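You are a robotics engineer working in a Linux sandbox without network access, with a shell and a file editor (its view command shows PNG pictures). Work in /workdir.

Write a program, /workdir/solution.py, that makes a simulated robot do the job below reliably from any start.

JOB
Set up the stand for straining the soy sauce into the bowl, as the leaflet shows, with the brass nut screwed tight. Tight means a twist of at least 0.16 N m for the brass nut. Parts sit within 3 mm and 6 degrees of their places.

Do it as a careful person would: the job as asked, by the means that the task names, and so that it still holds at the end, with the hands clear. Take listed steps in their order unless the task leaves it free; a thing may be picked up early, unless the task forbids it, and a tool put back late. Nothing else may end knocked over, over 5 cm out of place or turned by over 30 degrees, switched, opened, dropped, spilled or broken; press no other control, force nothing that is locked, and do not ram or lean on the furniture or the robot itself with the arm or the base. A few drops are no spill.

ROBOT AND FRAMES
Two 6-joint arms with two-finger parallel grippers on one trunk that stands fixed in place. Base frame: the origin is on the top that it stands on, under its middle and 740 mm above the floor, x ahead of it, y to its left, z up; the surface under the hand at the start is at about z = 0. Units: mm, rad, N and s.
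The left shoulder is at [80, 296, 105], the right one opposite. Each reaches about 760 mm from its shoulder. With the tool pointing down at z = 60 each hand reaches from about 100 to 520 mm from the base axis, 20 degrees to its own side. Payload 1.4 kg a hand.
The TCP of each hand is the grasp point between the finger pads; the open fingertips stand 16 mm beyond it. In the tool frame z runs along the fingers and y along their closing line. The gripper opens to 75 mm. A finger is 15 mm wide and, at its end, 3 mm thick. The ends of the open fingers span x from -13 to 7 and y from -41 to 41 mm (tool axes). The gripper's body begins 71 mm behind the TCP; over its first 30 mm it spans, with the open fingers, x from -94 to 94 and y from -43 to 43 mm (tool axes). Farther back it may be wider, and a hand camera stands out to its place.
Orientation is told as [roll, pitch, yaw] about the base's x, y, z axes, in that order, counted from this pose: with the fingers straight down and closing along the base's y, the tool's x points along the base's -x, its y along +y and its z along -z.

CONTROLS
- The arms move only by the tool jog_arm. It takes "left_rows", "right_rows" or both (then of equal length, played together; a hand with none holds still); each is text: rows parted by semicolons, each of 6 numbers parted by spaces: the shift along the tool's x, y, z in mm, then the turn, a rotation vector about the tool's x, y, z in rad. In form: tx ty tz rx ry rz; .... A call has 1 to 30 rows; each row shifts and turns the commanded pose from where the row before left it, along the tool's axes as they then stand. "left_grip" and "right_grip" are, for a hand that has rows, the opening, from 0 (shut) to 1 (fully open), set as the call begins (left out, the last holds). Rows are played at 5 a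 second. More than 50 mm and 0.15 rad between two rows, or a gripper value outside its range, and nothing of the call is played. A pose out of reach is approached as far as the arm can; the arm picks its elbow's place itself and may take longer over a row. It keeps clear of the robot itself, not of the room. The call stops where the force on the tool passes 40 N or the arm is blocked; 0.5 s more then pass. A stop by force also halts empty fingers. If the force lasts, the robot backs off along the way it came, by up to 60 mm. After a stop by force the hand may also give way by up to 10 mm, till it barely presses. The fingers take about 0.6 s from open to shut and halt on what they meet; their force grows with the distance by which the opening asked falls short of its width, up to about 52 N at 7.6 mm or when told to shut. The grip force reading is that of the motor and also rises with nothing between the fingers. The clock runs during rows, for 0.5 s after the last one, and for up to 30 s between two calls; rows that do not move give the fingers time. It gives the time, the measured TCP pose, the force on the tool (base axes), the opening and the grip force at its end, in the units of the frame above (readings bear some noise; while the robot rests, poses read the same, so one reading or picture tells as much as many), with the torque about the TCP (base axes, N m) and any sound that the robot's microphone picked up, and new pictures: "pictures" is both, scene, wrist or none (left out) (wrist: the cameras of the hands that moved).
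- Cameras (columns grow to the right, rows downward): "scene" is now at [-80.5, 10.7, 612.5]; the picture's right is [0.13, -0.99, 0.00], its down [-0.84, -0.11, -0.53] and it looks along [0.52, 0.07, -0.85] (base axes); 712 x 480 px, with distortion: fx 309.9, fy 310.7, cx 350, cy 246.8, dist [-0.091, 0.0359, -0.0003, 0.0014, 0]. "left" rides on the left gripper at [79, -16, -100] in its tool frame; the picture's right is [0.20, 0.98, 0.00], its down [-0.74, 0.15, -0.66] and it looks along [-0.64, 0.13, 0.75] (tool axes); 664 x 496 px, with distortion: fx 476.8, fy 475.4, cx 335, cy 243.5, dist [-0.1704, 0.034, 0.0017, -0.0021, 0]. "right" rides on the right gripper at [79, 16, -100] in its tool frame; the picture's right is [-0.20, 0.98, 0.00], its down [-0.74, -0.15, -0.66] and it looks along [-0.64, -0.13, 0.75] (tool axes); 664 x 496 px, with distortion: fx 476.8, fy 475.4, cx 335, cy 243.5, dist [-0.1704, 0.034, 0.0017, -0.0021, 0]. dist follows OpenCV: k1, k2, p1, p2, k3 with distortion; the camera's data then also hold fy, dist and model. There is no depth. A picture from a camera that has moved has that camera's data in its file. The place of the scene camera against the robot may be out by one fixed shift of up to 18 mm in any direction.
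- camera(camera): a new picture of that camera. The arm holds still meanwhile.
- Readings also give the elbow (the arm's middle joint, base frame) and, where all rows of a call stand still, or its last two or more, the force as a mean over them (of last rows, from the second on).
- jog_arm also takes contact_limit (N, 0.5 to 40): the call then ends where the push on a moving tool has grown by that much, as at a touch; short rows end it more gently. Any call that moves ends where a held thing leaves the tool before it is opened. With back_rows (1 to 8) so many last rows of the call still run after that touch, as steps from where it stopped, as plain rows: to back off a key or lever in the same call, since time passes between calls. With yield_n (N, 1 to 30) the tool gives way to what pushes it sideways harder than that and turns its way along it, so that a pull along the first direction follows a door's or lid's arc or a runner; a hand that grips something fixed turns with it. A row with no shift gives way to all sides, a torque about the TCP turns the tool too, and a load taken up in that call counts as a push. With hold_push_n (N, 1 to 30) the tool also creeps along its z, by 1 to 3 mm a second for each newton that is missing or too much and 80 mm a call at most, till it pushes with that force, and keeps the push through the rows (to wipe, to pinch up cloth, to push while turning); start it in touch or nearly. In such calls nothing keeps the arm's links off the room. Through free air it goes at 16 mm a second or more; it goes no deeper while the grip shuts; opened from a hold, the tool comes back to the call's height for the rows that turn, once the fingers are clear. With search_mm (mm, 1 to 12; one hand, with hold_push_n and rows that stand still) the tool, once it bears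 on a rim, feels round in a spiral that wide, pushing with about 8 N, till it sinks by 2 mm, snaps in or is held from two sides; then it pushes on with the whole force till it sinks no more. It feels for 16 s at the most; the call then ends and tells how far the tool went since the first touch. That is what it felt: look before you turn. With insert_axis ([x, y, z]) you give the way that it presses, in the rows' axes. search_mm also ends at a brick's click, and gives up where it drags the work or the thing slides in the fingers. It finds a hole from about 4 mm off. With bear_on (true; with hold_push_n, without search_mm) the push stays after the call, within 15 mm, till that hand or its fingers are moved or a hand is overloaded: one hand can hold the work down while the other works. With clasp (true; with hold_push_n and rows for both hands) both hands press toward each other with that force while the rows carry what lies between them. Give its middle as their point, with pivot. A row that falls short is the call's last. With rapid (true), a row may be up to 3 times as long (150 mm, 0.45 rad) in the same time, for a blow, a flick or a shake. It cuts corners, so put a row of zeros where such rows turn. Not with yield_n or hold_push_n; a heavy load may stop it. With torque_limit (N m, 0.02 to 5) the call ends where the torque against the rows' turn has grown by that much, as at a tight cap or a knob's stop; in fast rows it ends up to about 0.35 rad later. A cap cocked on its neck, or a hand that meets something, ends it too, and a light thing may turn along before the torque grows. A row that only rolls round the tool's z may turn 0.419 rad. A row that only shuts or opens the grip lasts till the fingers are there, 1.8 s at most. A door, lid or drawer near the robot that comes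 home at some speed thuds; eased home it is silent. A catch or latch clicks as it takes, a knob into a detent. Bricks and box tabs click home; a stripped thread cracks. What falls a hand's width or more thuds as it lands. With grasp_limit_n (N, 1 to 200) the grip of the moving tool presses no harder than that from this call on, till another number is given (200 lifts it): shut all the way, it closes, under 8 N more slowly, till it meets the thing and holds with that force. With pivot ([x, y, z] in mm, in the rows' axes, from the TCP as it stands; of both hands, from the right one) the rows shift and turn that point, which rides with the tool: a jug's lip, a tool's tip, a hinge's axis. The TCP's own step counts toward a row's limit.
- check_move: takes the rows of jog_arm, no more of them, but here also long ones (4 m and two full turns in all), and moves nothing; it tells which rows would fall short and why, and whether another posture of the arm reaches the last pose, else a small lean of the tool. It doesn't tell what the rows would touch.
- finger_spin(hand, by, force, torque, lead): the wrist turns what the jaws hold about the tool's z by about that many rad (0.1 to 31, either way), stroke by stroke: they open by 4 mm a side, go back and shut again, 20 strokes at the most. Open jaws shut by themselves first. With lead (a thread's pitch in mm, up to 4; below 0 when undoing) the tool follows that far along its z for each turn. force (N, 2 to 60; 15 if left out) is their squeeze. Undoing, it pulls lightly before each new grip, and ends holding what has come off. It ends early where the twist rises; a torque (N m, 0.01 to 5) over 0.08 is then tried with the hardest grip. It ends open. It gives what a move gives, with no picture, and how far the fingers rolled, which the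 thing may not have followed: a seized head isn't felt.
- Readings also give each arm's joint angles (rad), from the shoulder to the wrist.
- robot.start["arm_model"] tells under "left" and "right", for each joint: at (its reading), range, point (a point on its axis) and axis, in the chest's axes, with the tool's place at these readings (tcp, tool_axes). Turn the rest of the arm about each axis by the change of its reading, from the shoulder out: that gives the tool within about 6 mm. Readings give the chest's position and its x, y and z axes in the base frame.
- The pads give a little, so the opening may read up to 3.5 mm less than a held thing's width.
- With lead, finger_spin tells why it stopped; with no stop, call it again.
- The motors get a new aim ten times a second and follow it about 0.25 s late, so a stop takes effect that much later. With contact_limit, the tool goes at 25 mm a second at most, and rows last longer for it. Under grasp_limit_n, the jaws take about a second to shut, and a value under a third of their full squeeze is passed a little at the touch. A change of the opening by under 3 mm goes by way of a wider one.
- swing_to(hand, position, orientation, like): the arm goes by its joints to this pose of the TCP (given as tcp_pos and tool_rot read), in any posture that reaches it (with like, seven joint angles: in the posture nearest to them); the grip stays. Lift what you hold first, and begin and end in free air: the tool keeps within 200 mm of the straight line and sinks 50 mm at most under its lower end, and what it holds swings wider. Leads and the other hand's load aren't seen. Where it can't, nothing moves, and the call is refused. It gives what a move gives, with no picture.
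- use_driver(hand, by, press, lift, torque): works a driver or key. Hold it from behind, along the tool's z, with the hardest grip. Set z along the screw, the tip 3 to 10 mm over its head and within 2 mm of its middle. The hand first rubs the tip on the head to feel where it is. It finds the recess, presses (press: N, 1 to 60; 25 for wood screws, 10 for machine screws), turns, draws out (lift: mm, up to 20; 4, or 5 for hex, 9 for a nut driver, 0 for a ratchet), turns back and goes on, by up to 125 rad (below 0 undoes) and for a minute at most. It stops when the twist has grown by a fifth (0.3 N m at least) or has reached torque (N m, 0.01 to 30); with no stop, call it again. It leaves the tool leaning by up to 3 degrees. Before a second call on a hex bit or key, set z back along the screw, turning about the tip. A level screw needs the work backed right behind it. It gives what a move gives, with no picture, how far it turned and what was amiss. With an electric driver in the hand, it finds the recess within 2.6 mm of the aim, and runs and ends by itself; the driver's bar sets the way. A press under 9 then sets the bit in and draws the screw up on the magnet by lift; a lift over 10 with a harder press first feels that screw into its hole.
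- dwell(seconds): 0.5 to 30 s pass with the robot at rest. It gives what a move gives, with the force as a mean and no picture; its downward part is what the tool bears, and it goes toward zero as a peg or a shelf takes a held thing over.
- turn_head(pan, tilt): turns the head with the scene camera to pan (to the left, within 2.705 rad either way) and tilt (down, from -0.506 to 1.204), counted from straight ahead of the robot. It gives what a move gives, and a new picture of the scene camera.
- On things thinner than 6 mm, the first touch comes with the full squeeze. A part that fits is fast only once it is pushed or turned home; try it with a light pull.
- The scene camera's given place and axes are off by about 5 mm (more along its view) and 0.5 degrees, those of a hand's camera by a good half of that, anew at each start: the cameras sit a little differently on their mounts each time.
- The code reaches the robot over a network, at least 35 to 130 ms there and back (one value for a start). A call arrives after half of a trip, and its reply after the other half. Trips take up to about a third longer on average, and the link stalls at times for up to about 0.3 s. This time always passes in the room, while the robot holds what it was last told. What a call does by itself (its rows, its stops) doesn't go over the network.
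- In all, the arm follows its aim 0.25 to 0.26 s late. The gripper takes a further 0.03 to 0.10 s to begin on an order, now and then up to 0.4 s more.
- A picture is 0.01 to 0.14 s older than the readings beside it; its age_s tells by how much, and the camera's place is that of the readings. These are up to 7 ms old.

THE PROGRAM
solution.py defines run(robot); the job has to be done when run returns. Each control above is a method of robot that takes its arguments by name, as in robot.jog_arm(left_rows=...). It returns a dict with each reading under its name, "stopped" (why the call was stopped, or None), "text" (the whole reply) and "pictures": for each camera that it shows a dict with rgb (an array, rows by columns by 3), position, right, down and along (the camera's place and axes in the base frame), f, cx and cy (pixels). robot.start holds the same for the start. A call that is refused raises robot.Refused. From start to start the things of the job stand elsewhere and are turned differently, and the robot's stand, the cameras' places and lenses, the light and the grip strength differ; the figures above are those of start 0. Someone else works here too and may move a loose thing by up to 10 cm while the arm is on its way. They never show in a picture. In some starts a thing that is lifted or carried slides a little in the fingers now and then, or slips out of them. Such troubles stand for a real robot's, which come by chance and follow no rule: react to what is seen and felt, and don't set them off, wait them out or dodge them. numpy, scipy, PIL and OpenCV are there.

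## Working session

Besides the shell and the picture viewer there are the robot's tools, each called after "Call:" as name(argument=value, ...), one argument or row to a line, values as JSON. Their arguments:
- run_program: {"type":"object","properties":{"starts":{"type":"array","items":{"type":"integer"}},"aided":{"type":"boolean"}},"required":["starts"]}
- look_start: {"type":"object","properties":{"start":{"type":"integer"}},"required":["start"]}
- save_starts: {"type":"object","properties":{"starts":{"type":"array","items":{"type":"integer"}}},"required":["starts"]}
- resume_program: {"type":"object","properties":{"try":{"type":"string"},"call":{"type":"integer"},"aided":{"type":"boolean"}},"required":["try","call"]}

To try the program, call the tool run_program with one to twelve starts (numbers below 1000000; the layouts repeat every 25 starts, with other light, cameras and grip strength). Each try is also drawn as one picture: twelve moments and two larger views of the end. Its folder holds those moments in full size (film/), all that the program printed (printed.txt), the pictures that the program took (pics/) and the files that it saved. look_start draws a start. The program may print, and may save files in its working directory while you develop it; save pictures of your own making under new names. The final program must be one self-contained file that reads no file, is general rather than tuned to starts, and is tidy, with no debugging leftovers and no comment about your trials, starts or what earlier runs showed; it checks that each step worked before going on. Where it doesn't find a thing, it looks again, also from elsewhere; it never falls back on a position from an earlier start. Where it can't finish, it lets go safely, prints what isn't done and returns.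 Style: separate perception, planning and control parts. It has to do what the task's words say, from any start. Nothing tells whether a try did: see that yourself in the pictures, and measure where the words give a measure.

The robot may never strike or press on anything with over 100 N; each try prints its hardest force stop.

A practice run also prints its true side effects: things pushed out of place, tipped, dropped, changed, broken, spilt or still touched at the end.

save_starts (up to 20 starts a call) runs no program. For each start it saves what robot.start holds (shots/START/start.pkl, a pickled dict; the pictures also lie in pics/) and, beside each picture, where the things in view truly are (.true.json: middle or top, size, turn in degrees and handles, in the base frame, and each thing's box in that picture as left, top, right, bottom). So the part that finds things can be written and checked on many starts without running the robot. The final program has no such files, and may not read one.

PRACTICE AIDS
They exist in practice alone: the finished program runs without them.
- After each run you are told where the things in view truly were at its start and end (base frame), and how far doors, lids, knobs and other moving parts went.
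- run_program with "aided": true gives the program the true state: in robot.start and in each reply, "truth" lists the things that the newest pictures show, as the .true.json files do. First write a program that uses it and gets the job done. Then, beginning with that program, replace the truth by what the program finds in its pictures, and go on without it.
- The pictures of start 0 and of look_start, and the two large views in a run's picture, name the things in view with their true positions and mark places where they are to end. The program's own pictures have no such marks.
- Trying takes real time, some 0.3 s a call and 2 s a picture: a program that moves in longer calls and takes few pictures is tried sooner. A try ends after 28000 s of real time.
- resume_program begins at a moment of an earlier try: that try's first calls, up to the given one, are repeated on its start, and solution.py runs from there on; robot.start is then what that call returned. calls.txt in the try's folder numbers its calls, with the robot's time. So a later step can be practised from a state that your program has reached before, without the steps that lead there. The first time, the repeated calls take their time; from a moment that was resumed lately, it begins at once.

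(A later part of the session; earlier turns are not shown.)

```bash
cd /workdir; cat src/50_control.py src/60_scout.py
```

```text
# =============================================================================
# Control: soft joints with friction
# =============================================================================

STIFFNESS = np.array([80.0, 80.0, 80.0, 10.0, 10.0, 10.0])                # N m / rad
DRY_FRICTION = np.array([0.0053, 0.007, 0.008, 0.009, 0.010, 0.012])      # rad of lag
LOAD_FRICTION = np.array([0.0, 0.0018, 0.0019, 0.010, 0.006, 0.0])        # rad of lag per N m carried
SAG = np.array([0.0, 0.00033, 0.00062, 0.0014, 0.010, 0.0])               # rad per N m of the arm's own weight
ROW_LIMIT = np.array([48.0, 0.145])                                       # mm and rad a row
RUN_UP = np.array([0.01, 0.015, 0.015, 0.015, -0.02, 0.02])               # rad that get a joint sliding smoothly
NO_FORCE = np.zeros(3)


def step_sizes(joints):
    """The shift and the turn of the tool between successive postures."""
    poses = tool_pose(joints)
    return norm(to_step(inverse(poses[:-1]) @ poses[1:]).reshape(-1, 2, 3))


def paced(corners, pace):
    """Postures along a path of straight joint moves, one for each row; pace is a share of the top speed."""
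    share = np.linspace(0, 1, 12, endpoint=False)[:, None]
    dense = np.vstack([a + (b - a) * share for a, b in zip(corners, corners[1:])] + [corners[-1]])
    time = np.r_[0, np.cumsum((step_sizes(dense) / (pace * ROW_LIMIT)).max(1) + 1e-9)]
    rows = np.r_[0.5, np.ones(int(time[-1])), 0.6, 0.3, 0.1]
    marks = np.cumsum(rows) / rows.sum() * time[-1]
    return np.stack([np.interp(marks, time, column) for column in dense.T], 1)


def between(start, end, count):
    """Poses evenly along the straight way from one pose to another, without the first."""
    shares = np.arange(1, count + 1)[:, None] / count
    return start @ from_step(shares * to_step(inverse(start) @ end))


def error_weights(tool, point):
    """Turns a step of the tool into a weighted error at a point that rides with it; sideways counts most."""
    return np.diag([1, 1, 0.4, 50, 50, 50]) @ block_diag(tool[:3, :3], tool[:3, :3]) @ adjoint(shift(*-point))


class Leads:
    """Learns for each joint by how much its command must lead: a steady bias, and a factor on its friction."""
    SCATTER = 0.0035

    def __init__(self):
        self.mean = np.tile([0.0, 1.0], (6, 1))
        self.covariance = np.tile(np.diag([0.004, 0.2]) ** 2, (6, 1, 1))

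    def loosen(self, bias, factor):
        self.covariance[:, 0, 0] += np.square(bias)
        self.covariance[:, 1, 1] += factor ** 2

    def learn(self, rubbing, short):
        """Take in how far each joint fell short after moving against a signed friction (0 if it stood)."""
        slopes = np.c_[rubbing != 0, rubbing]
        shared = np.einsum("jab,jb->ja", self.covariance, slopes)
        gains = shared / ((shared * slopes).sum(1) + self.SCATTER ** 2)[:, None]
        self.mean += gains * np.clip(short, -0.04, 0.04)[:, None]
        self.mean[:, 1] = np.clip(self.mean[:, 1], 0.4, 2.0)
        self.covariance -= gains[:, :, None] * shared[:, None]


class Hand:
    """Drives one arm: leads each joint by its friction and its load, so that it comes to rest where wanted."""

    def __init__(self, rig, arm):
        self.rig, self.arm, self.side = rig, arm, arm.side
        self.command = read_joints(rig.reply, self.side)
        self.way = np.zeros(6)   # the direction in which each joint last moved
        self.leads = Leads()

    def note(self, reply):
        readings = read_joints(reply, self.side)
        lag = (self.neutral(readings) - self.command) / (self.friction(readings) * self.leads.mean[:, 1])
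        self.arm.note(readings, np.clip(lag, -1, 1), reply[self.side + "_gripper_width"])

    def friction(self, joints):
        return DRY_FRICTION + LOAD_FRICTION * abs(weight_torques(joints) + self.arm.load_torques(joints))

    def neutral(self, joints):
        """The commands that just bear the weights in some postures."""
        return joints - SAG * weight_torques(joints) - self.arm.load_torques(joints) / STIFFNESS + self.leads.mean[:, 0]

    def led(self, path, ways):
        """The commands that bring the joints to some postures, moving in the given directions."""
        return self.neutral(path) + ways * (self.friction(path) * self.leads.mean[:, 1] + self.arm.play)

    def take_load(self, body):
        """Reckon with a held thing's weight from now on, or with none."""
        before = self.arm.load_torques(self.arm.posture)
        self.arm.load = body
        self.leads.mean[:, 0] *= body is not None
        self.leads.loosen(0.4 * abs(self.arm.load_torques(self.arm.posture) - before) / STIFFNESS, 0.0)

    def rows_for(self, commands):
        """The rows of jog_arm for joint commands, split where they are too long, and the command after each."""
        corners = np.vstack([self.command, commands])
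        while len(long := np.nonzero((step_sizes(corners) > ROW_LIMIT).any(1))[0]):
            corners = np.insert(corners, long + 1, (corners[long] + corners[long + 1]) / 2, 0)
        poses = tool_pose(corners)
        return [" ".join(f"{value:.5f}" for value in row) for row in to_step(inverse(poses[:-1]) @ poses[1:])], corners[1:]

    def send(self, commands, **options):
        rows, commands = self.rows_for(np.clip(commands, JOINT_LOW, JOINT_HIGH))
        for first in range(0, len(rows), 30):
            self.command = commands[first:first + 30][-1]
            reply = self.rig.call("jog_arm", **{self.side + "_rows": ";".join(rows[first:first + 30])}, **options)
            if reply["stopped"] or "out of reach" in reply["text"]:
                self.resync()
                raise Setback(f"the {self.side} arm was stopped: {reply['stopped'] or 'a row fell short'}")

    def resync(self):
        """Command the arm to where it stands, or a little back, so that the command is known again."""
        self.way = np.zeros(6)
        for back in (0, 12, 25):
            self.command = self.neutral(solve_joints(tool_pose(self.arm.readings) @ shift(0, 0, -back)))
            pose = ARM_FEET[self.side] @ tool_pose(self.command) @ inverse(DOWN)
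            with suppress(Setback):
                self.rig.call("swing_to", hand=self.side, position=pose[:3, 3].tolist(),
                              orientation=Rotation.from_matrix(pose[:3, :3]).as_euler("xyz").tolist(),
                              like=self.rig.reply[self.side + "_joint angles"])
                return
        self.command = self.neutral(self.arm.readings)

    def follow(self, path, force=NO_FORCE, free=True, **options):
        """Follow postures, one a row, pushing with a force; free: touching nothing, so that errors can be learnt from."""
        if not np.isfinite(path).all():
            raise Setback(f"the {self.side} arm cannot reach so far")
        marks, ways = self.arm.posture, []
        for posture in path:
            moving = abs(posture - marks) > 0.0012
            self.way, marks = np.where(moving, np.sign(posture - marks), self.way), np.where(moving, posture, marks)
            ways.append(self.way)
        moved = marks != self.arm.posture
        self.leads.loosen(0.001 + 0.003 * min(abs(path[-1] - self.arm.posture).max(), 1), 0.03)
        self.send(self.led(path, np.array(ways)) + tool_torques(path, np.zeros(3), force) / STIFFNESS, **options)
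        if free:
            self.leads.learn(moved * self.way * self.friction(path[-1]), path[-1] - self.arm.posture)

    def travel(self, corners):
        """Go through free air by some postures."""
        self.follow(paced(corners, 0.5 if self.arm.load else 0.8))

    def glide(self, tool, speed=40.0, free=True):
        """Go straight to a pose of the tool, at so many mm a second."""
        start = self.arm.pose()
        size = norm(to_step(inverse(start) @ tool).reshape(2, 3)) @ (1, 120)
        path = self.arm.posture_for(between(start, tool, 1 + int(5 * size / speed)))
        self.follow(np.vstack([path, path[-1]]), free=free)

    def trim(self, tool, point, tolerance, tries=4):
        """Bring a point that rides with the tool to where it is at a pose, moving as few joints as will do it."""
        subsets, weights = np.array(list(itertools.product((0, 1), repeat=6))), error_weights(tool, point)
        for _ in range(tries):
            posture = self.arm.posture
            error, slopes = weights @ to_step(inverse(self.arm.pose()) @ tool), weights @ tool_slopes(posture)
            changes = np.linalg.pinv(slopes * subsets[:, None]) @ error
            risks = norm(changes @ slopes.T - error) ** 2 + subsets @ norm(0.002 * slopes.T) ** 2
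            if norm(error) < tolerance or risks.argmin() == 0:
                return
            chosen, change = subsets[risks.argmin()] > 0, changes[risks.argmin()]
            self.way = np.where(chosen, np.sign(change), self.way)
            self.leads.loosen(0.002 * chosen, 0.02)
            self.send(np.tile(np.where(chosen, self.led(posture + change, self.way), self.command), (2, 1)))
            self.leads.learn(chosen * self.way * self.friction(posture), posture + change - self.arm.posture)

    def swoop(self, tool, point, drop, free=True):
        """Bring a point of the tool straight down to where it is at a pose.

        Each joint either slides steadily or is set beforehand and stands still,
        so that the errors repeat and can be learnt.
        """
        goal, weights = self.arm.posture_for(tool), error_weights(tool, point)
        if not np.isfinite(goal).all():
            raise Setback(f"the {self.side} arm cannot reach so far")
        slopes, upward = weights @ tool_slopes(goal), weights[:, :3] @ tool[2, :3]
        sliding = abs(np.linalg.pinv(slopes) @ upward) > 0.0015
        descent = goal + np.linspace(drop, 0, 1 + round(drop / 2.5))[:, None] * (np.linalg.pinv(slopes * sliding) @ upward)
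        run_up = descent[0] + np.array([1, 1, 0.5])[:, None] * RUN_UP * ~sliding
        self.leads.loosen(0.003 * free, 0.0)
        self.follow(np.vstack([run_up, descent, goal]), free=free)

    def relax(self):
        """Take the strain out of the joints, leaving the tool where it is."""
        self.way = np.zeros(6)
        self.send(self.neutral(self.arm.posture)[None])

    def set_opening(self, opening, **options):
        grip = float(np.clip(opening / FULL_OPENING, 0, 1))
        self.send(self.command[None], **{self.side + "_grip": grip}, **options)

    def close(self, force):
        self.set_opening(0.0, grasp_limit_n=force)


class Rig:
    """The robot's controls; every reply is passed on to the world's beliefs."""

    def __init__(self, robot, world):
        self.robot, self.world, self.reply = robot, world, robot.start
        self.hands = {side: Hand(self, arm) for side, arm in world.arms.items()}
        for hand in self.hands.values():
            hand.note(self.reply)

    def call(self, control, **arguments):
        try:
            reply = getattr(self.robot, control)(**arguments)
        except self.robot.Refused as refusal:
            raise Setback(f"{control} was refused: {refusal}") from refusal
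        if "left_joint angles" in reply:
            self.reply = reply
            for hand in self.hands.values():
                hand.note(reply)
        return reply

    def picture(self, name):
        return self.call("camera", camera=name)["pictures"][name]

    def other(self, hand):
        return next(other for other in self.hands.values() if other is not hand)

    def go(self, hand, posture):
        """Take an arm round all obstacles to a posture."""
        if abs(hand.arm.posture - posture).max() > 0.03:
            hand.travel(Room(self.world, hand.arm).route(posture))

    def park(self, hand):
        self.go(hand, PARKED)

    def unfold(self):
        """Raise both arms from where they start, without knowing yet what stands near them."""
        for hand in self.hands.values():
            hand.resync()
            start = hand.arm.posture
            hand.travel([start, start - (0, 0.6, 0, 0, 0, 0), PARKED])
# =============================================================================
# The job: looking
# =============================================================================

SURVEY_PANS = (-0.6, 0.0, 0.6)
SEARCH_ORDER = ("bowl", "spacer", "gauze disc", "nut", "basket", "lower arm", "upper arm", "cup", "funnel")
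PART_KINDS = {step.part: step.kind for step in STEPS}
LIKELY, SURE = 0.55, 0.76   # scores of a sighting that is worth a closer look, and of one that needs none


class Scout:
    """Moves the cameras about to find things and to make sure of them."""

    def __init__(self, rig):
        self.rig, self.world = rig, rig.world
        self.things = {}

    def look(self, name):
        """Take a picture and fit all trusted things to it.  Returns it, and how well it bears each one out."""
        view = self.world.view(name, self.rig.picture(name))
        verdict = self.world.register(view, [body for body in self.world.bodies if body.trusted])
        for body, support in verdict.items():
            if support < 0.3 and body.is_loose and max(verdict.values()) > 0.6:
                body.trusted = False
        return view, verdict

    def aim(self, target, distance, elevation, unlike=(), hands=None, ahead=()):
        """Bring the camera of an empty hand to a clear view of a point.  Returns that hand, or None."""
        hands = hands or [hand for hand in self.rig.hands.values() if not hand.arm.load]
        for crowded in (True, False):
            choices = [(cost + index, hand, posture) for hand in hands for index, (cost, posture) in enumerate(
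                viewpoints(Room(self.world, hand.arm, ahead=ahead), target, distance, elevation, unlike)[:3])]
            for _, hand, posture in sorted(choices, key=lambda choice: choice[0]):
                with suppress(Setback):
                    self.rig.go(hand, posture)
                    return hand
            if crowded:
                for hand in hands:
                    self.rig.park(hand)
        return None

    def scene_views(self, tilt):
        """Pictures of the whole table from the head, with the arms out of the way."""
        for hand in self.rig.hands.values():
            self.rig.park(hand)
        return [self.world.view("scene", self.rig.call("turn_head", pan=pan, tilt=tilt)["pictures"]["scene"])
                for pan in SURVEY_PANS]

    def note(self, name, kind, pose):
        """Believe a thing to lie about so."""
        if name not in self.things:
            self.things[name] = self.world.add(kind)
        self.things[name].put(None, pose, resting_spread(kind, pose))
        return self.things[name]

    def lose(self, name):
        """Doubt where a part is; it may lie on the table under where it was."""
        kind = self.things[name].kind
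        x, y, _ = kind.centre(self.things[name].pose())
        self.note(name, kind, shift(x, y, 0) @ kind.resting_poses[0][0]).trusted = False

    def survey(self):
        """Find everything roughly from the head, then make sure of it from near by."""
        for hand in self.rig.hands.values():
            for opening in (25.0, FULL_OPENING):
                hand.set_opening(opening)
                self.world.align_fingers(hand.arm, self.rig.picture(hand.side))
        views = self.survey_furniture()
        self.note("post", POST, self.things["green board"].pose() @ POST_HOLDER)
        for name in SEARCH_ORDER:
            self.note(name, PART_KINDS[name], find(self.world, views, PART_KINDS[name]).pose)
        for hand in self.rig.hands.values():
            board = self.things["green board" if hand.side == "left" else "blue board"]
            for body, distance in ((self.things["base"], 430.0), (board, 340.0)):
                if self.aim(body.pose()[:3, 3], distance, 0.75, hands=[hand]):
                    self.look(hand.side)
            self.rig.park(hand)

    def survey_furniture(self):
        """Find the landmarks and the larger obstacles.  Returns the head's pictures."""
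        for tilt in (1.0, 0.85, 1.15):
            views = self.scene_views(tilt)
            for name, kind in FURNITURE.items():
                skip = [self.things.get(name)]
                if kind is LEAFLET:
                    spot = self.things["base"].pose()[:2, 3] + (250, -170)
                    sighting = sight(self.world, clearest_view(views, spot, 200), kind, spot, 150, skip)
                else:
                    sighting = find(self.world, views, kind, skip)
                self.note(name, kind, sighting.pose).trusted = kind.solid in FLAT_SOLIDS and sighting.score > 0.6
            landmarks = [body for body in self.world.bodies if body.solid in FLAT_SOLIDS]
            if all(body.trusted for body in landmarks):
                for view in views:
                    self.world.register(view, landmarks)
                self.world.table_depth = table_spots(self.world, views)
                return views
        raise Setback("the base and the two boards were not all found")

    def doubtful(self):
        """The parts that have only been seen from afar, or are not where they were."""
        return {name: body for name, body in self.things.items() if body.kind.width and not body.trusted}

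    def clear_doubts(self, needed):
        """Look closely at all doubtful parts and search for those that are missing, at any rate for the needed one."""
        for name in sorted(self.doubtful(), key=lambda name: self.things[name].pose()[1, 3]):
            if not self.things[name].trusted:
                self.inspect(name)
        for name, body in self.doubtful().items():
            if not body.trusted:
                self.seek(name, thorough=body is needed)
        if not needed.trusted:
            raise Setback("it was not found")

    def confirm(self, view, name, spot, reach):
        """Trust a part if a close picture shows it plainly near a spot.  Returns the sighting's score.

        A missing part that looks much like it is trusted instead if it fits better.
        """
        doubtful, kind = self.doubtful(), self.things[name].kind
        rivals = {name: kind} | {other: body.kind for other, body in doubtful.items()
                                 if body.kind.colour == kind.colour and body.kind is not kind and body.kind is not POST}
        sightings = {other: sight(self.world, view, rival, spot, reach, doubtful.values()) for other, rival in rivals.items()}
        winner = max(sightings, key=sightings.get)
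        if sightings[winner].score > SURE:
            if winner != name:
                x, y, _ = rivals[winner].centre(self.things[winner].pose())
                self.note(name, kind, shift(x, y, 0) @ kind.resting_poses[0][0])
            body = self.note(winner, rivals[winner], sightings[winner].pose)
            body.trusted = self.world.register(view, [body]).get(body, 0.0) >= SEEN
        return sightings[name].score

    def inspect(self, name):
        """Look closely where a part is believed to be, and again from elsewhere while it seems to be near."""
        body, unlike = self.things[name], []
        for _ in range(3):
            spot = body.kind.centre(body.pose())
            hand = self.aim(spot, 200 + 1.2 * body.solid.radius, 0.75, unlike)
            if not hand:
                break
            view = self.look(hand.side)[0]
            unlike.append(view.source.camera()[:3, 2])
            score = self.confirm(view, name, spot[:2], 25.0)
            for other, neighbour in self.doubtful().items():
                centre = neighbour.kind.centre(neighbour.pose())
                seen = apply(inverse(view.source.camera()), centre[None])
                if (other != name and not neighbour.trusted and norm(seen[0]) < 380 and unit(seen[0])[2] > 0.88
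                        and view.shows(seen)[0]):
                    self.confirm(view, other, centre[:2], 25.0)
            if body.trusted:
                break
            sighting = find(self.world, [view], body.kind, self.doubtful().values())
            if sighting.score > max(score, LIKELY):
                self.note(name, body.kind, sighting.pose)
            elif score < LIKELY:
                break
        return body.trusted

    def leads(self, name, thorough):
        """Sightings of a missing part: from the head, and if thorough from the hands all over the table."""
        kind, vain = self.things[name].kind, []
        last_seen = kind.centre(self.things[name].pose())[:2]
        for tilt in (1.0, 1.15)[:1 + thorough]:
            views = self.scene_views(tilt)
            for _ in range(3):
                sighting = find(self.world, views, kind, self.doubtful().values(), vain)
                if sighting.score > 0:
                    vain.append(kind.centre(sighting.pose)[:2])
                    yield sighting
        for spot in sweep_spots(self.world, last_seen) if thorough else ():
            hand = self.aim(np.r_[spot, 20], 340.0, 0.9)
            if hand:
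                sighting = find(self.world, [self.look(hand.side)[0]], kind, self.doubtful().values())
                if sighting.score > LIKELY:
                    yield sighting

    def seek(self, name, thorough):
        """Follow up leads till a part is found."""
        body = self.things[name]
        for sighting in self.leads(name, thorough):
            self.note(name, body.kind, sighting.pose)
            if self.inspect(name):
                return
```

```bash
cd /workdir; cat src/62_porter.py src/64_fitting.py src/66_screwing.py
```

```text
# =============================================================================
# The job: taking up, carrying and setting down
# =============================================================================

GRIP_FORCE = 28.0
EMPTY = 1.5                                         # the most that jaws read when shut on nothing
GRASPED = spread((2, 0.4, 2), (0.04, 0.06, 0.04))   # how far closing fingers may move a part (tool axes)
SLIDE = spread((4, 0.1, 4), (0.02, 0.1, 0.02))      # how far it may slide between them later
SWINGS = turn(Y, np.array([0, 0.25, -0.25, 0.5, -0.5, 0.8, -0.8]))


def slid_poses(arm, part):
    """Poses in the fingers to which a part may have swung or sunk."""
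    downward = -arm.pose()[2, :3] * (1, 0, 1)
    return products(shift(*np.outer(downward, (0, 10, 20))), SWINGS, part.relative())


class Porter:
    """Takes parts up, carries them and sets them down, watching all the while."""

    def __init__(self, scout):
        self.scout, self.rig, self.world, self.things = scout, scout.rig, scout.world, scout.things
        self.failed = []   # poses of a tool at which the present step has gone wrong

    @contextmanager
    def trying(self, tool):
        """Remember a pose of the tool if what is done there fails."""
        try:
            yield
        except Setback:
            self.failed.append(tool)
            raise

    def holder(self, part):
        """The hand that holds a part, if any."""
        return next((hand for hand in self.rig.hands.values() if hand.arm.load is part), None)

    def grasp(self, hand, part, off_centre):
        """Shut the fingers on a part that stands so far off their middle."""
        relative = shift(0, -off_centre, 0) @ inverse(hand.arm.pose()) @ part.pose()
        hand.close(GRIP_FORCE)
        if not max(part.kind.width - 4.5, EMPTY) < hand.arm.opening < part.kind.width + 4:
            part.trusted = False
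            hand.set_opening(opening_for(part.kind))
            raise Setback("the fingers did not close on it")
        part.put(hand.arm, relative, carried(inverse(relative), GRASPED), carried(inverse(relative), SLIDE))
        hand.take_load(part)

    def let_go(self, hand, carrier):
        """Open the fingers and draw them back; the part stays about where it is."""
        part, pose = hand.arm.load, hand.arm.load.pose()
        hand.take_load(None)
        part.put(carrier, pose if carrier is None else inverse(carrier.pose()) @ pose, resting_spread(part.kind, pose))
        hand.relax()
        hand.set_opening(opening_for(part.kind))
        with suppress(Setback):
            hand.glide(hand.arm.pose() @ shift(0, 0, -STAND_OFF), 70.0)

    def measure_hold(self, hand, cameras):
        """Measure anew how a part lies in the fingers.  Returns False where the pictures don't bear it out."""
        part, supports = hand.arm.load, []
        if hand.arm.opening < EMPTY:
            raise Setback("it has left the fingers")
        part.loosen(0.06)
        for side in cameras:
            view, verdict = self.scout.look(side)
            if part in verdict:
                supports.append(verdict[part])
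                if verdict[part] < 0.55 and self.world.relocate(
                        view, part, slid_poses(hand.arm, part), part.slip, max(0.6, verdict[part] + 0.15)):
                    supports.append(1.0)
        return max(supports, default=1.0) >= SEEN

    def check_hold(self, hand, cameras=None):
        if not self.measure_hold(hand, cameras or [hand.side]):
            raise Setback("it has moved too far in the fingers")

    def pick(self, part, transfer):
        """Take a part from where it lies.  Returns the hand."""
        rise = max(LIFT, clearing_height(self.world, part))
        try:
            side, tool = transfer.pick(rise)
        except Setback:
            part.trusted = False
            raise
        hand = self.rig.hands[side]
        self.rig.park(self.rig.other(hand))
        with self.trying(tool):
            self.grasp(hand, part, self.reach(hand, part, tool))
            hand.glide(shift(0, 0, rise) @ hand.arm.pose())
            self.check_hold(hand)
        return hand

    def reach(self, hand, part, tool):
        """Bring the open fingers round a part.  Returns how far it stands off their middle."""
        grip = inverse(part.pose()) @ tool
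        hand.set_opening(opening_for(part.kind))
        self.rig.go(hand, hand.arm.posture_for(tool @ shift(0, 0, -STAND_OFF)))
        for back in (20.0, 0.0, 0.0):
            before = part.pose()
            if self.scout.look(hand.side)[1].get(part, 1.0) < BELIED or norm((part.pose() - before)[:3, 3]) > 10:
                part.trusted = False
                raise Setback("it is not where it was")
            tool = part.pose() @ grip @ shift(0, 0, -back)
            if norm((tool - hand.arm.pose())[:3, 3]) > 4:
                hand.glide(tool)
            hand.trim(tool, np.zeros(3), 1.2 if back == 0 else 3.0)
        return (inverse(hand.arm.pose()) @ tool)[1, 3]

    def carry(self, hand, pose):
        """Take a held part through free air to a pose."""
        self.rig.go(hand, hand.arm.posture_for(pose @ inverse(hand.arm.load.relative())))

    def set_down(self, hand, pose):
        """Stand a held part on a flat top."""
        part = hand.arm.load
        self.carry(hand, shift(0, 0, LIFT) @ pose)
        self.measure_hold(hand, [hand.side])
        tool = pose @ inverse(part.relative())
        hand.glide(shift(0, 0, 6) @ tool)
        hand.trim(shift(0, 0, 6) @ tool, np.zeros(3), 2.5)
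        hand.glide(shift(0, 0, -1.5) @ tool, 15.0, free=False)
        self.let_go(hand, None)
        part.trusted = self.scout.look(hand.side)[1].get(part, 0.0) >= 0.6

    def put_aside(self, hand):
        """Set a held part down wherever there is room for it, to be looked at anew."""
        part = hand.arm.load
        room = Room(self.world, hand.arm, [part], alone=True)
        self.rig.park(self.rig.other(hand))
        for batch in spare_poses(self.world, part):
            poses = products(batch, part.kind.symmetry)
            costs = hold_costs(room, part.kind, poses @ inverse(part.relative()), LIFT, least_gap=-1.0)
            if np.isfinite(costs).any():
                self.set_down(hand, poses[costs.argmin()])
                part.trusted = False
                return
        raise Setback("there is no place to set it down")

    def bring(self, part, seat, rise):
        """Get a part into a hand that can reach its seat.  Returns the hand, and the part's pose on the seat."""
        for _ in range(4):
            hand = self.holder(part)
            if not hand:
                self.scout.clear_doubts(part)
            transfer = Transfer(self.world, part, seat, rise, self.failed)
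            hand = hand or self.pick(part, transfer)
            stop, pose = transfer.destination(hand.side)
            if stop is transfer.seat:
                return hand, pose
            with self.trying(pose @ inverse(part.relative())):
                self.set_down(hand, pose)
        raise Setback("no grip brought it to its seat")
# =============================================================================
# The job: fitting a part
# =============================================================================

HOVER = 14.0   # the height over the mouth of a seat to which a part is carried
NUDGES = [(0, 0), (0, 0), (1.5, 0), (-1.5, 0), (0, 1.5), (0, -1.5)]
LIGHT_PUSHES, FIRM_PUSHES = (0.8, 2.5), (2.5, 4.5, 7.0)


class Insertion:
    """Lowers a held part onto its seat, under the eyes of the other hand's camera."""

    def __init__(self, porter, hand, step, pose):
        self.porter, self.hand, self.step = porter, hand, step
        self.part, self.host = hand.arm.load, porter.things[step.host]
        self.seat = inverse(self.host.pose()) @ pose
        self.cameras = [hand.side]
        self.last_drop = np.clip(0.3 * step.travel, 2.2, 6.0)   # where a fingertip meets the stand first

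    def tool_at(self, height, nudge=(0, 0)):
        return self.host.pose() @ shift(*nudge, height) @ self.seat @ inverse(self.part.relative())

    @property
    def tip(self):
        """The middle of the edge that touches first, in tool axes."""
        return (self.part.relative() @ inverse(self.seat) @ self.step.bearing)[:3, 3]

    @property
    def place(self):
        """Where that point is from its place on the seat, in the host's axes."""
        return (inverse(self.host.pose()) @ self.hand.arm.pose() @ shift(*self.tip) - self.step.bearing)[:3, 3]

    @property
    def height(self):
        return self.place[2]

    def ahead(self):
        """Poses of the tool that the other arm has to leave free."""
        return [self.tool_at(self.step.travel / 2), self.tool_at(0), self.tool_at(0) @ shift(0, 0, -STAND_OFF)]

    def watch(self):
        self.porter.check_hold(self.hand, self.cameras)

    def approach(self):
        """Carry the part over its seat, and have it looked at there from two sides."""
        self.porter.carry(self.hand, self.tool_at(self.step.travel + HOVER) @ self.part.relative())
        self.watch()
        witness, arm = self.porter.rig.other(self.hand), self.hand.arm
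        mouth = (self.host.pose() @ self.step.bearing)[:3, 3] + self.step.travel * UP
        unlike = [arm.pose()[:3, 1]]
        witness.set_opening(FULL_OPENING)
        for _ in range(2):
            found = self.porter.scout.aim(mouth, 220.0, 0.3, unlike, [witness], self.ahead())
            self.cameras = [self.hand.side] + [witness.side] * bool(found)
            self.porter.measure_hold(self.hand, self.cameras[1:])
            unlike = [witness.arm.camera()[:3, 2], arm.camera()[:3, 2]]

    def line_up(self, nudge):
        """Bring the part just over the mouth of its seat, again and again till it comes to rest in line."""
        if self.height < self.step.travel + 2:
            self.hand.glide(self.tool_at(self.step.travel + 8), 25.0, free=False)
        for height in (8.0, 4.0, 4.0, 4.0):
            self.hand.swoop(self.tool_at(self.step.travel + height, nudge), self.tip, 10.0)
            self.watch()
            if height < 5 and norm(self.place[:2] - nudge) < 0.6 + 0.3 * self.step.play[0]:
                return

    def ease_to(self, height, slack, pushes):
        """Ease the part down where it has stuck short of a height.  Returns whether it got within some slack of it."""
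        self.watch()
        for push in pushes:
            if self.height < height + slack:
                break
            self.wiggle(self.tool_at(max(self.height - 2, height)), push)
            self.watch()
            if self.height > height + slack + 4:
                self.hand.glide(self.tool_at(max(self.height - 20, height)), 20.0, free=False)
        return self.height < height + slack

    def lower_to(self, height, slack, pushes):
        self.hand.glide(self.tool_at(height), 10.0 + 0.6 * abs(self.height - height), free=False)
        return self.ease_to(height, slack, pushes)

    def wiggle(self, tool, push):
        """Bear down gently while feeling round in a widening and narrowing spiral, and twisting a little."""
        phases = np.arange(1, 25) / 24
        radii, angles = 3.0 * np.sin(np.pi * phases) ** 0.7, 6 * np.pi * phases
        tip = shift(*(tool @ shift(*self.tip))[:3, 3])
        twist = 0.0 if self.part.kind.symmetry is ROUND else 0.05
        twists = tip @ turn(Z, twist * np.sin(4 * np.pi * phases)) @ inverse(tip)
        tools = shift(radii * np.cos(angles), radii * np.sin(angles), 0) @ twists @ tool
        self.hand.follow(self.hand.arm.posture_for(tools), force=-push * UP, free=False)
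        self.hand.relax()

    def enter(self, nudge):
        """Go just into the mouth.  Returns whether the part went in."""
        depth = min(7.0, 0.5 * self.step.travel)
        self.hand.swoop(self.tool_at(self.step.travel - depth, nudge), self.tip, depth + 8, free=False)
        return self.ease_to(self.step.travel - depth, max(depth - 3.5, 2.0), LIGHT_PUSHES)

    def drive_home(self):
        """Go by stages to a little beyond the seat.  Returns whether the part got there, or near enough to settle."""
        stages = np.linspace(self.height, 0, 2 + int(self.height / 45))[1:-1]
        if not all(self.lower_to(height, 12.0, FIRM_PUSHES) for height in stages):
            return False
        return self.lower_to(-1.0, 2.5, FIRM_PUSHES[:2]) or self.ease_to(-1.0, 1 + self.last_drop, FIRM_PUSHES[1:])

    def run(self):
        self.approach()
        for nudge in NUDGES:
            self.line_up(nudge)
            if self.enter(nudge) and (self.step.thread or self.drive_home()):
                return self.porter.let_go(self.hand, self.host)
        raise Setback("it would not go onto its seat")
# =============================================================================
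# The job: screwing the nut tight
# =============================================================================

TIGHT = 0.22          # N m; the task asks for 0.16
HARDEST_GRIP = 52.0
SEATED = 1.5          # the height under which the nut counts as down on its seat
STROKES, PATIENCE = 90, 12   # in all, and in a row without headway


class Screwing:
    """Turns a nut that hangs on its stud down in strokes, with a new grip for each, till it is tight."""

    def __init__(self, scout, step):
        self.scout, self.rig, self.step = scout, scout.rig, step
        self.nut, self.post = scout.things[step.part], scout.things[step.host]
        side, self.grip, self.headings = best_stroke(scout.world, self.nut, self.post.pose() @ step.seat)
        self.hand = self.rig.hands[side]

    @property
    def height(self):
        return (self.nut.relative() - self.step.seat)[2, 3]

    def tools(self, headings):
        return self.post.pose() @ shift(0, 0, self.height) @ self.step.seat @ turn(Z, headings) @ self.grip

    def watch(self, doubt):
        """See how high the nut is on the stud, allowing for some mm of doubt."""
        self.nut.put(self.post, shift(0, 0, self.height) @ self.step.seat, spread((0.4, 0.4, doubt), 0.03))
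        self.nut.trusted = True
        if self.scout.look(self.hand.side)[1].get(self.nut, 0.0) < SEEN:
            self.scout.lose(self.step.part)
            raise Setback("it is not seen on the stud")

    def sweep(self, headings, **options):
        self.hand.follow(self.hand.arm.posture_for(self.tools(np.r_[headings, headings[-1]])), **options)

    def stroke(self, force, limit, push):
        """Grip, turn clockwise, open and go back.  Returns whether the twist grew to a limit."""
        hand, resisted = self.hand, False
        hand.trim(self.tools(self.headings[0]), np.zeros(3), 2.0, tries=2)
        hand.close(force)
        try:
            if abs(hand.arm.opening - NUT.width) < 4:
                self.sweep(self.headings, force=-push * UP, free=False, torque_limit=limit)
                hand.relax()
        except Setback as stop:
            resisted = "torque" in str(stop)
        hand.set_opening(opening_for(NUT))
        reached = norm(to_step(inverse(hand.arm.pose()) @ self.tools(self.headings))[:, 3:]).argmin()
        self.sweep(self.headings[reached::-1])
        return resisted

    def turn_down(self):
        """Make strokes till three have met a tight twist with the nut on its seat.

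        A twist that is felt higher up comes from the joints' friction, and the limit is raised above it.
        On the seat, fingers that feel none have slid round the nut, and they grip harder.
        """
        force, limit, heights, tight = GRIP_FORCE, TIGHT, [self.height], 0
        while tight < 3:
            idle = sum(height < self.height + 0.5 for height in heights)
            if idle > PATIENCE or len(heights) > STROKES:
                raise Setback(f"it does not get tight; it is {self.height:.1f} mm over its seat")
            resisted = self.stroke(force, limit, push=3.0 if idle > 4 else 1.0)
            self.watch(1.0)
            if resisted and self.height < SEATED:
                tight += 1
            elif resisted:
                limit = min(limit + 0.02, 2 * TIGHT)
            elif heights[-1] < SEATED:
                force = min(force + 3, HARDEST_GRIP)
            heights.append(self.height)

    def run(self):
        hand = self.hand
        self.rig.park(self.rig.other(hand))
        hand.set_opening(opening_for(NUT))
        self.rig.go(hand, hand.arm.posture_for(self.tools(self.headings[0]) @ shift(0, 0, -STAND_OFF)))
        self.watch(3.0)
        hand.glide(self.tools(self.headings[0]))
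        try:
            self.watch(1.0)
            self.turn_down()
        finally:
            hand.glide(hand.arm.pose() @ shift(0, 0, -STAND_OFF), 70.0)
```

```bash
cd /workdir; cat src/70_job.py; cat dev/t_hd.py; cat dev/t_cup.py
```

```text
# =============================================================================
# The job: the leaflet's steps
# =============================================================================

TRIES = 7


class Assembler:
    """Works through the leaflet, checks each step and sets right what goes wrong."""

    def __init__(self, robot):
        self.world = World()
        self.rig = Rig(robot, self.world)
        self.scout = Scout(self.rig)
        self.porter = Porter(self.scout)
        self.things = self.scout.things

    def seat_error(self, step):
        """The step from a part's seat to where it is, about the edge that bears; its symmetry is allowed for."""
        part = self.things[step.part]
        errors = to_step(inverse(self.things[step.host].pose() @ step.bearing)
                         @ part.pose() @ part.kind.symmetry @ shift(0, 0, step.mouth))
        return errors[norm(errors[:, 3:]).argmin()] * (1, 1, 1, 1, 1, part.kind.symmetry is not ROUND)

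    def sits(self, step):
        error = self.seat_error(step)
        return (norm(error[:2]) < step.play[0] + 2.5 and abs(error[2]) < 1.8
                and norm(error[3:5]) < 0.05 and abs(error[5]) < 0.085)

    def views_of_seat(self, step, cameras):
        """The cameras that stand ready, then some more that are brought to look from other sides."""
        yield from cameras
        unlike = [self.world.arms[side].camera()[:3, 2] for side in cameras]
        for _ in range(2):
            hand = self.scout.aim((self.things[step.host].pose() @ step.bearing)[:3, 3], 200.0, 0.45, unlike)
            if hand:
                unlike.append(hand.arm.camera()[:3, 2])
                yield hand.side

    def check_seat(self, step, cameras):
        """Make sure by pictures that a part sits on its seat, and from then on believe it held there."""
        part, host, about = self.things[step.part], self.things[step.host], shift(0, 0, step.mouth)
        part.put(host, part.relative(), carried(about, spread(3, 0.07)))
        part.trusted, support = True, 0.0
        for count, side in enumerate(self.views_of_seat(step, cameras), 1):
            view, verdict = self.scout.look(side)
            support = max(support, verdict.get(part, 0.0))
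            if count >= len(cameras) and support >= SEEN and self.sits(step):
                sideways, tilt, heading = step.play
                play = carried(about, spread((sideways, sideways, 0.2), (tilt, tilt, heading)))
                part.put(host, step.seat @ turn(Z, self.seat_error(step)[5]), play / 2, play)
                self.world.register(view, [part])
                return
        error = self.seat_error(step)
        self.scout.lose(step.part)
        raise Setback(f"it seems {norm(error[:3]):.1f} mm and {np.degrees(norm(error[3:])):.0f} degrees off its seat")

    def seek_on_seat(self, step):
        """Look whether a missing part is on its seat, hangs over it or lies askew in it."""
        part, host, about = self.things[step.part], self.things[step.host], shift(0, 0, step.mouth)
        candidates = np.concatenate([
            shift(0, 0, np.arange(0, step.travel + 4, 6)) @ step.seat,
            products(step.seat, turn(Z, np.linspace(-0.6, 0.6, 5)) if step.kind is CUP else PLAIN),
            *(products(step.bearing @ shift(0, 0, 3 + 20 * tilt), circle(8) @ turn(Y, tilt) @ inverse(circle(8)),
                       inverse(about)) for tilt in (0.15, 0.35, 0.6) if step.host != "post")])
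        middle = (host.pose() @ step.bearing)[:3, 3] + step.travel / 3 * UP
        unlike, before = [], part.pose()
        for _ in range(2):
            seer = self.scout.aim(middle, 200.0 + step.travel, 0.5, unlike)
            if not seer:
                break
            view = self.scout.look(seer.side)[0]
            unlike.append(view.source.camera()[:3, 2])
            if part.trusted:
                return
            part.put(host, step.seat, spread(3, 0.06))
            part.trusted = self.world.relocate(view, part, candidates, carried(about, spread(3, 0.07)), 0.65)
            if not part.trusted:
                self.scout.note(step.part, part.kind, before)

    def recover(self, step, regrasp):
        """After a setback, bring a part that was in a hand to a state from which the step can begin anew."""
        part = self.things[step.part]
        hand = self.porter.holder(part)
        if not hand:
            return
        hand.close(GRIP_FORCE)
        if hand.arm.opening < EMPTY:
            self.porter.let_go(hand, None)
            return self.scout.lose(step.part)
        held = self.porter.measure_hold(hand, [hand.side])
        hand.glide(shift(0, 0, clearing_height(self.world, part)) @ hand.arm.pose())
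        if regrasp or not held:
            self.porter.put_aside(hand)

    def is_placed(self, step):
        """Whether a part is believed to be on its seat or, if it has a thread, on that."""
        if self.things[step.part].carrier is not self.things[step.host]:
            return False
        return self.sits(step) or (step.thread > 0 and norm(self.seat_error(step)[:3]) < step.thread + 4)

    def fit(self, step):
        """One try at a step."""
        part, host, cameras = self.things[step.part], self.things[step.host], []
        if not self.is_placed(step):
            hand, pose = self.porter.bring(part, host.pose() @ step.seat, step.travel + HOVER)
            insertion = Insertion(self.porter, hand, step, pose)
            with self.porter.trying(insertion.tool_at(0)):
                insertion.run()
            cameras = insertion.cameras
        if step.thread:
            screwing = Screwing(self.scout, step)
            screwing.run()
            cameras = [screwing.hand.side]
        self.check_seat(step, cameras)

    def complete(self, step):
        """Try a step till it has worked."""
        self.porter.failed.clear()
        for attempt in range(TRIES):
            try:
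                self.recover(step, regrasp=attempt % 2 == 0)
                if attempt and not self.things[step.part].trusted and norm(self.seat_error(step)[:2]) < 120:
                    self.seek_on_seat(step)
                return self.fit(step)
            except Setback as setback:
                print(f"{step.part}: {setback}")
        raise Setback(f"the {step.part} could not be fitted")

    def withdraw(self, step):
        """Set down what is held, and take both hands clear."""
        for _ in range(3):
            with suppress(Setback):
                self.recover(step, regrasp=True)
        for hand in list(self.rig.hands.values()) * 2:
            with suppress(Setback):
                self.rig.park(hand)


def run(robot):
    assembler, left = Assembler(robot), list(STEPS)
    try:
        assembler.rig.unfold()
        assembler.scout.survey()
        while left:
            assembler.complete(left[0])
            left.pop(0)
    except Setback as setback:
        print(f"Stopped: {setback}.  Not done: {', '.join(step.part for step in left)}.")
    assembler.withdraw((left or STEPS)[0])
from show import *
HANDLE=Solid(*cup_handle())
def profile(W,v,pose,skip):
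    seen=inverse(v.source.camera())@pose@circle(120); out=[]
    others=[(s,p) for s,p in W.placed(v,skip) if s not in FLAT_SOLIDS]+[(Solid(CUP.solid.pieces[0]) if not hasattr(CUP,'b') else CUP.b,seen[0])]; CUP.b=others[-1][0]
    for p in seen:
        o=visible_outline(v,HANDLE,p,others,3.0); n=len(o[0])
        if n<4: out.append((0,0,0)); continue
        px,nr,_=v.contour(p,*o[:2]); e=v.lookup(v.edge_maps,px)[np.arange(n),direction_bins(nr)]
        out.append((e.sum(),n,0))
    return np.array(out)
if __name__=='__main__':
  res=[]
  for run in sys.argv[2:]:
    run=rundir(run); R=load(run+'/rec.pkl'); M=picmap(run,R); last={}
    for r in R:
        if r['k']=='reg' and 'cup' in r['verdict'] and r['pic'][1]!='scene': last[r['pic']]=r
    keys=list(last); keys=keys[:2]+keys[2:-22:6]+keys[-22::2]
    for key in keys:
        r=last[key]; v=View(pic(run,*M[key])); W=World(); W.head.camera=lambda s=None:r['cam']; v.source=W.head; B={}
        for k,p in r['bodies']: B[k]=W.add(KK[k]); B[k].put(None,p,spread(1,.01))
        for s,(t,o) in r['tools'].items(): v.covered|=v.silhouette(finger_solid(o),inverse(r['cam'])@t,3)
        v.covered[415:]=True
        t0=time.time(); P=profile(W,v,B['cup'].pose(),[B['cup']]); rng=norm((inverse(r['cam'])@B['cup'].pose())[:3,3])
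        res.append((os.path.basename(run),key,rng,r['verdict']['cup'],P))
        s=P[:,0]/(P[:,1]+30); near=np.r_[0:3,118:120]; i=near[s[near].argmax()]; j=5+s[5:116].argmax()
        print(os.path.basename(run)[-3:],key,f'rng {rng:.0f} sup {r["verdict"]["cup"]:.2f} here {s[i]:.2f} n{P[i,1]:.0f} @{(i*3+180)%360-180} other {s[j]:.2f} n{P[j,1]:.0f} @{j*3} {time.time()-t0:.1f}s',flush=True)
  pickle.dump(res,open(sys.argv[1],'wb'))
from show import *
def fake(run,n):
    run=rundir(run); R=load(run+'/rec.pkl'); M=picmap(run,R); key=[k for k in M if k[0]==n][0]; v=View(pic(run,*M[key])); r=[r for r in R if r['k']=='reg' and r['pic'][0]==n][-1]
    W=World(); W.head.camera=lambda s=None:r['cam']; v.source=W.head; W.recall=lambda v:None; B={}
    for k,p in r['bodies']: B[k]=W.add(KK[k]); B[k].put(None,p,spread(1,.01))
    for s,(t,o) in r['tools'].items(): v.covered|=v.silhouette(finger_solid(o),inverse(r['cam'])@t,3)
    v.covered[415:]=True; v.white=v.daylight(); return W,v,B
if __name__=='__main__':
  for run,n,k in [('024_start101',n,'cup') for n in (585,592,597,599,605,609)]+[('024_start124',400,'nut'),('024_start107',414,'nut'),('024_start107',420,'nut')]:
    W,v,B=fake(run,n); s=sight(W,v,KK[k],KK[k].centre(B[k].pose())[:2],25,[B[k]]); f=Fit(v,[KK[k].solid],(inverse(v.source.camera())@s.pose)[None],resting_spread(KK[k],s.pose)).solve()
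    print(run,n,k,round(s.score,2),KK[k].centre(s.pose),round(tilt_of(s.pose),3),f.support)
  for run,n in (('024_start108',587),('024_start108',615),('024_start108',834),('024_start112',619)):
    W,v,B=fake(run,n); f=Fit(v,[CUP.solid],(inverse(v.source.camera())@B['cup'].pose())[None],spread(3,.08)).solve(); P=v.source.camera()@f.poses[0]; print(n,f.support,P[:3,3]-B['upper arm'].pose()[:3,3],P[:2,2]*1e3)
```

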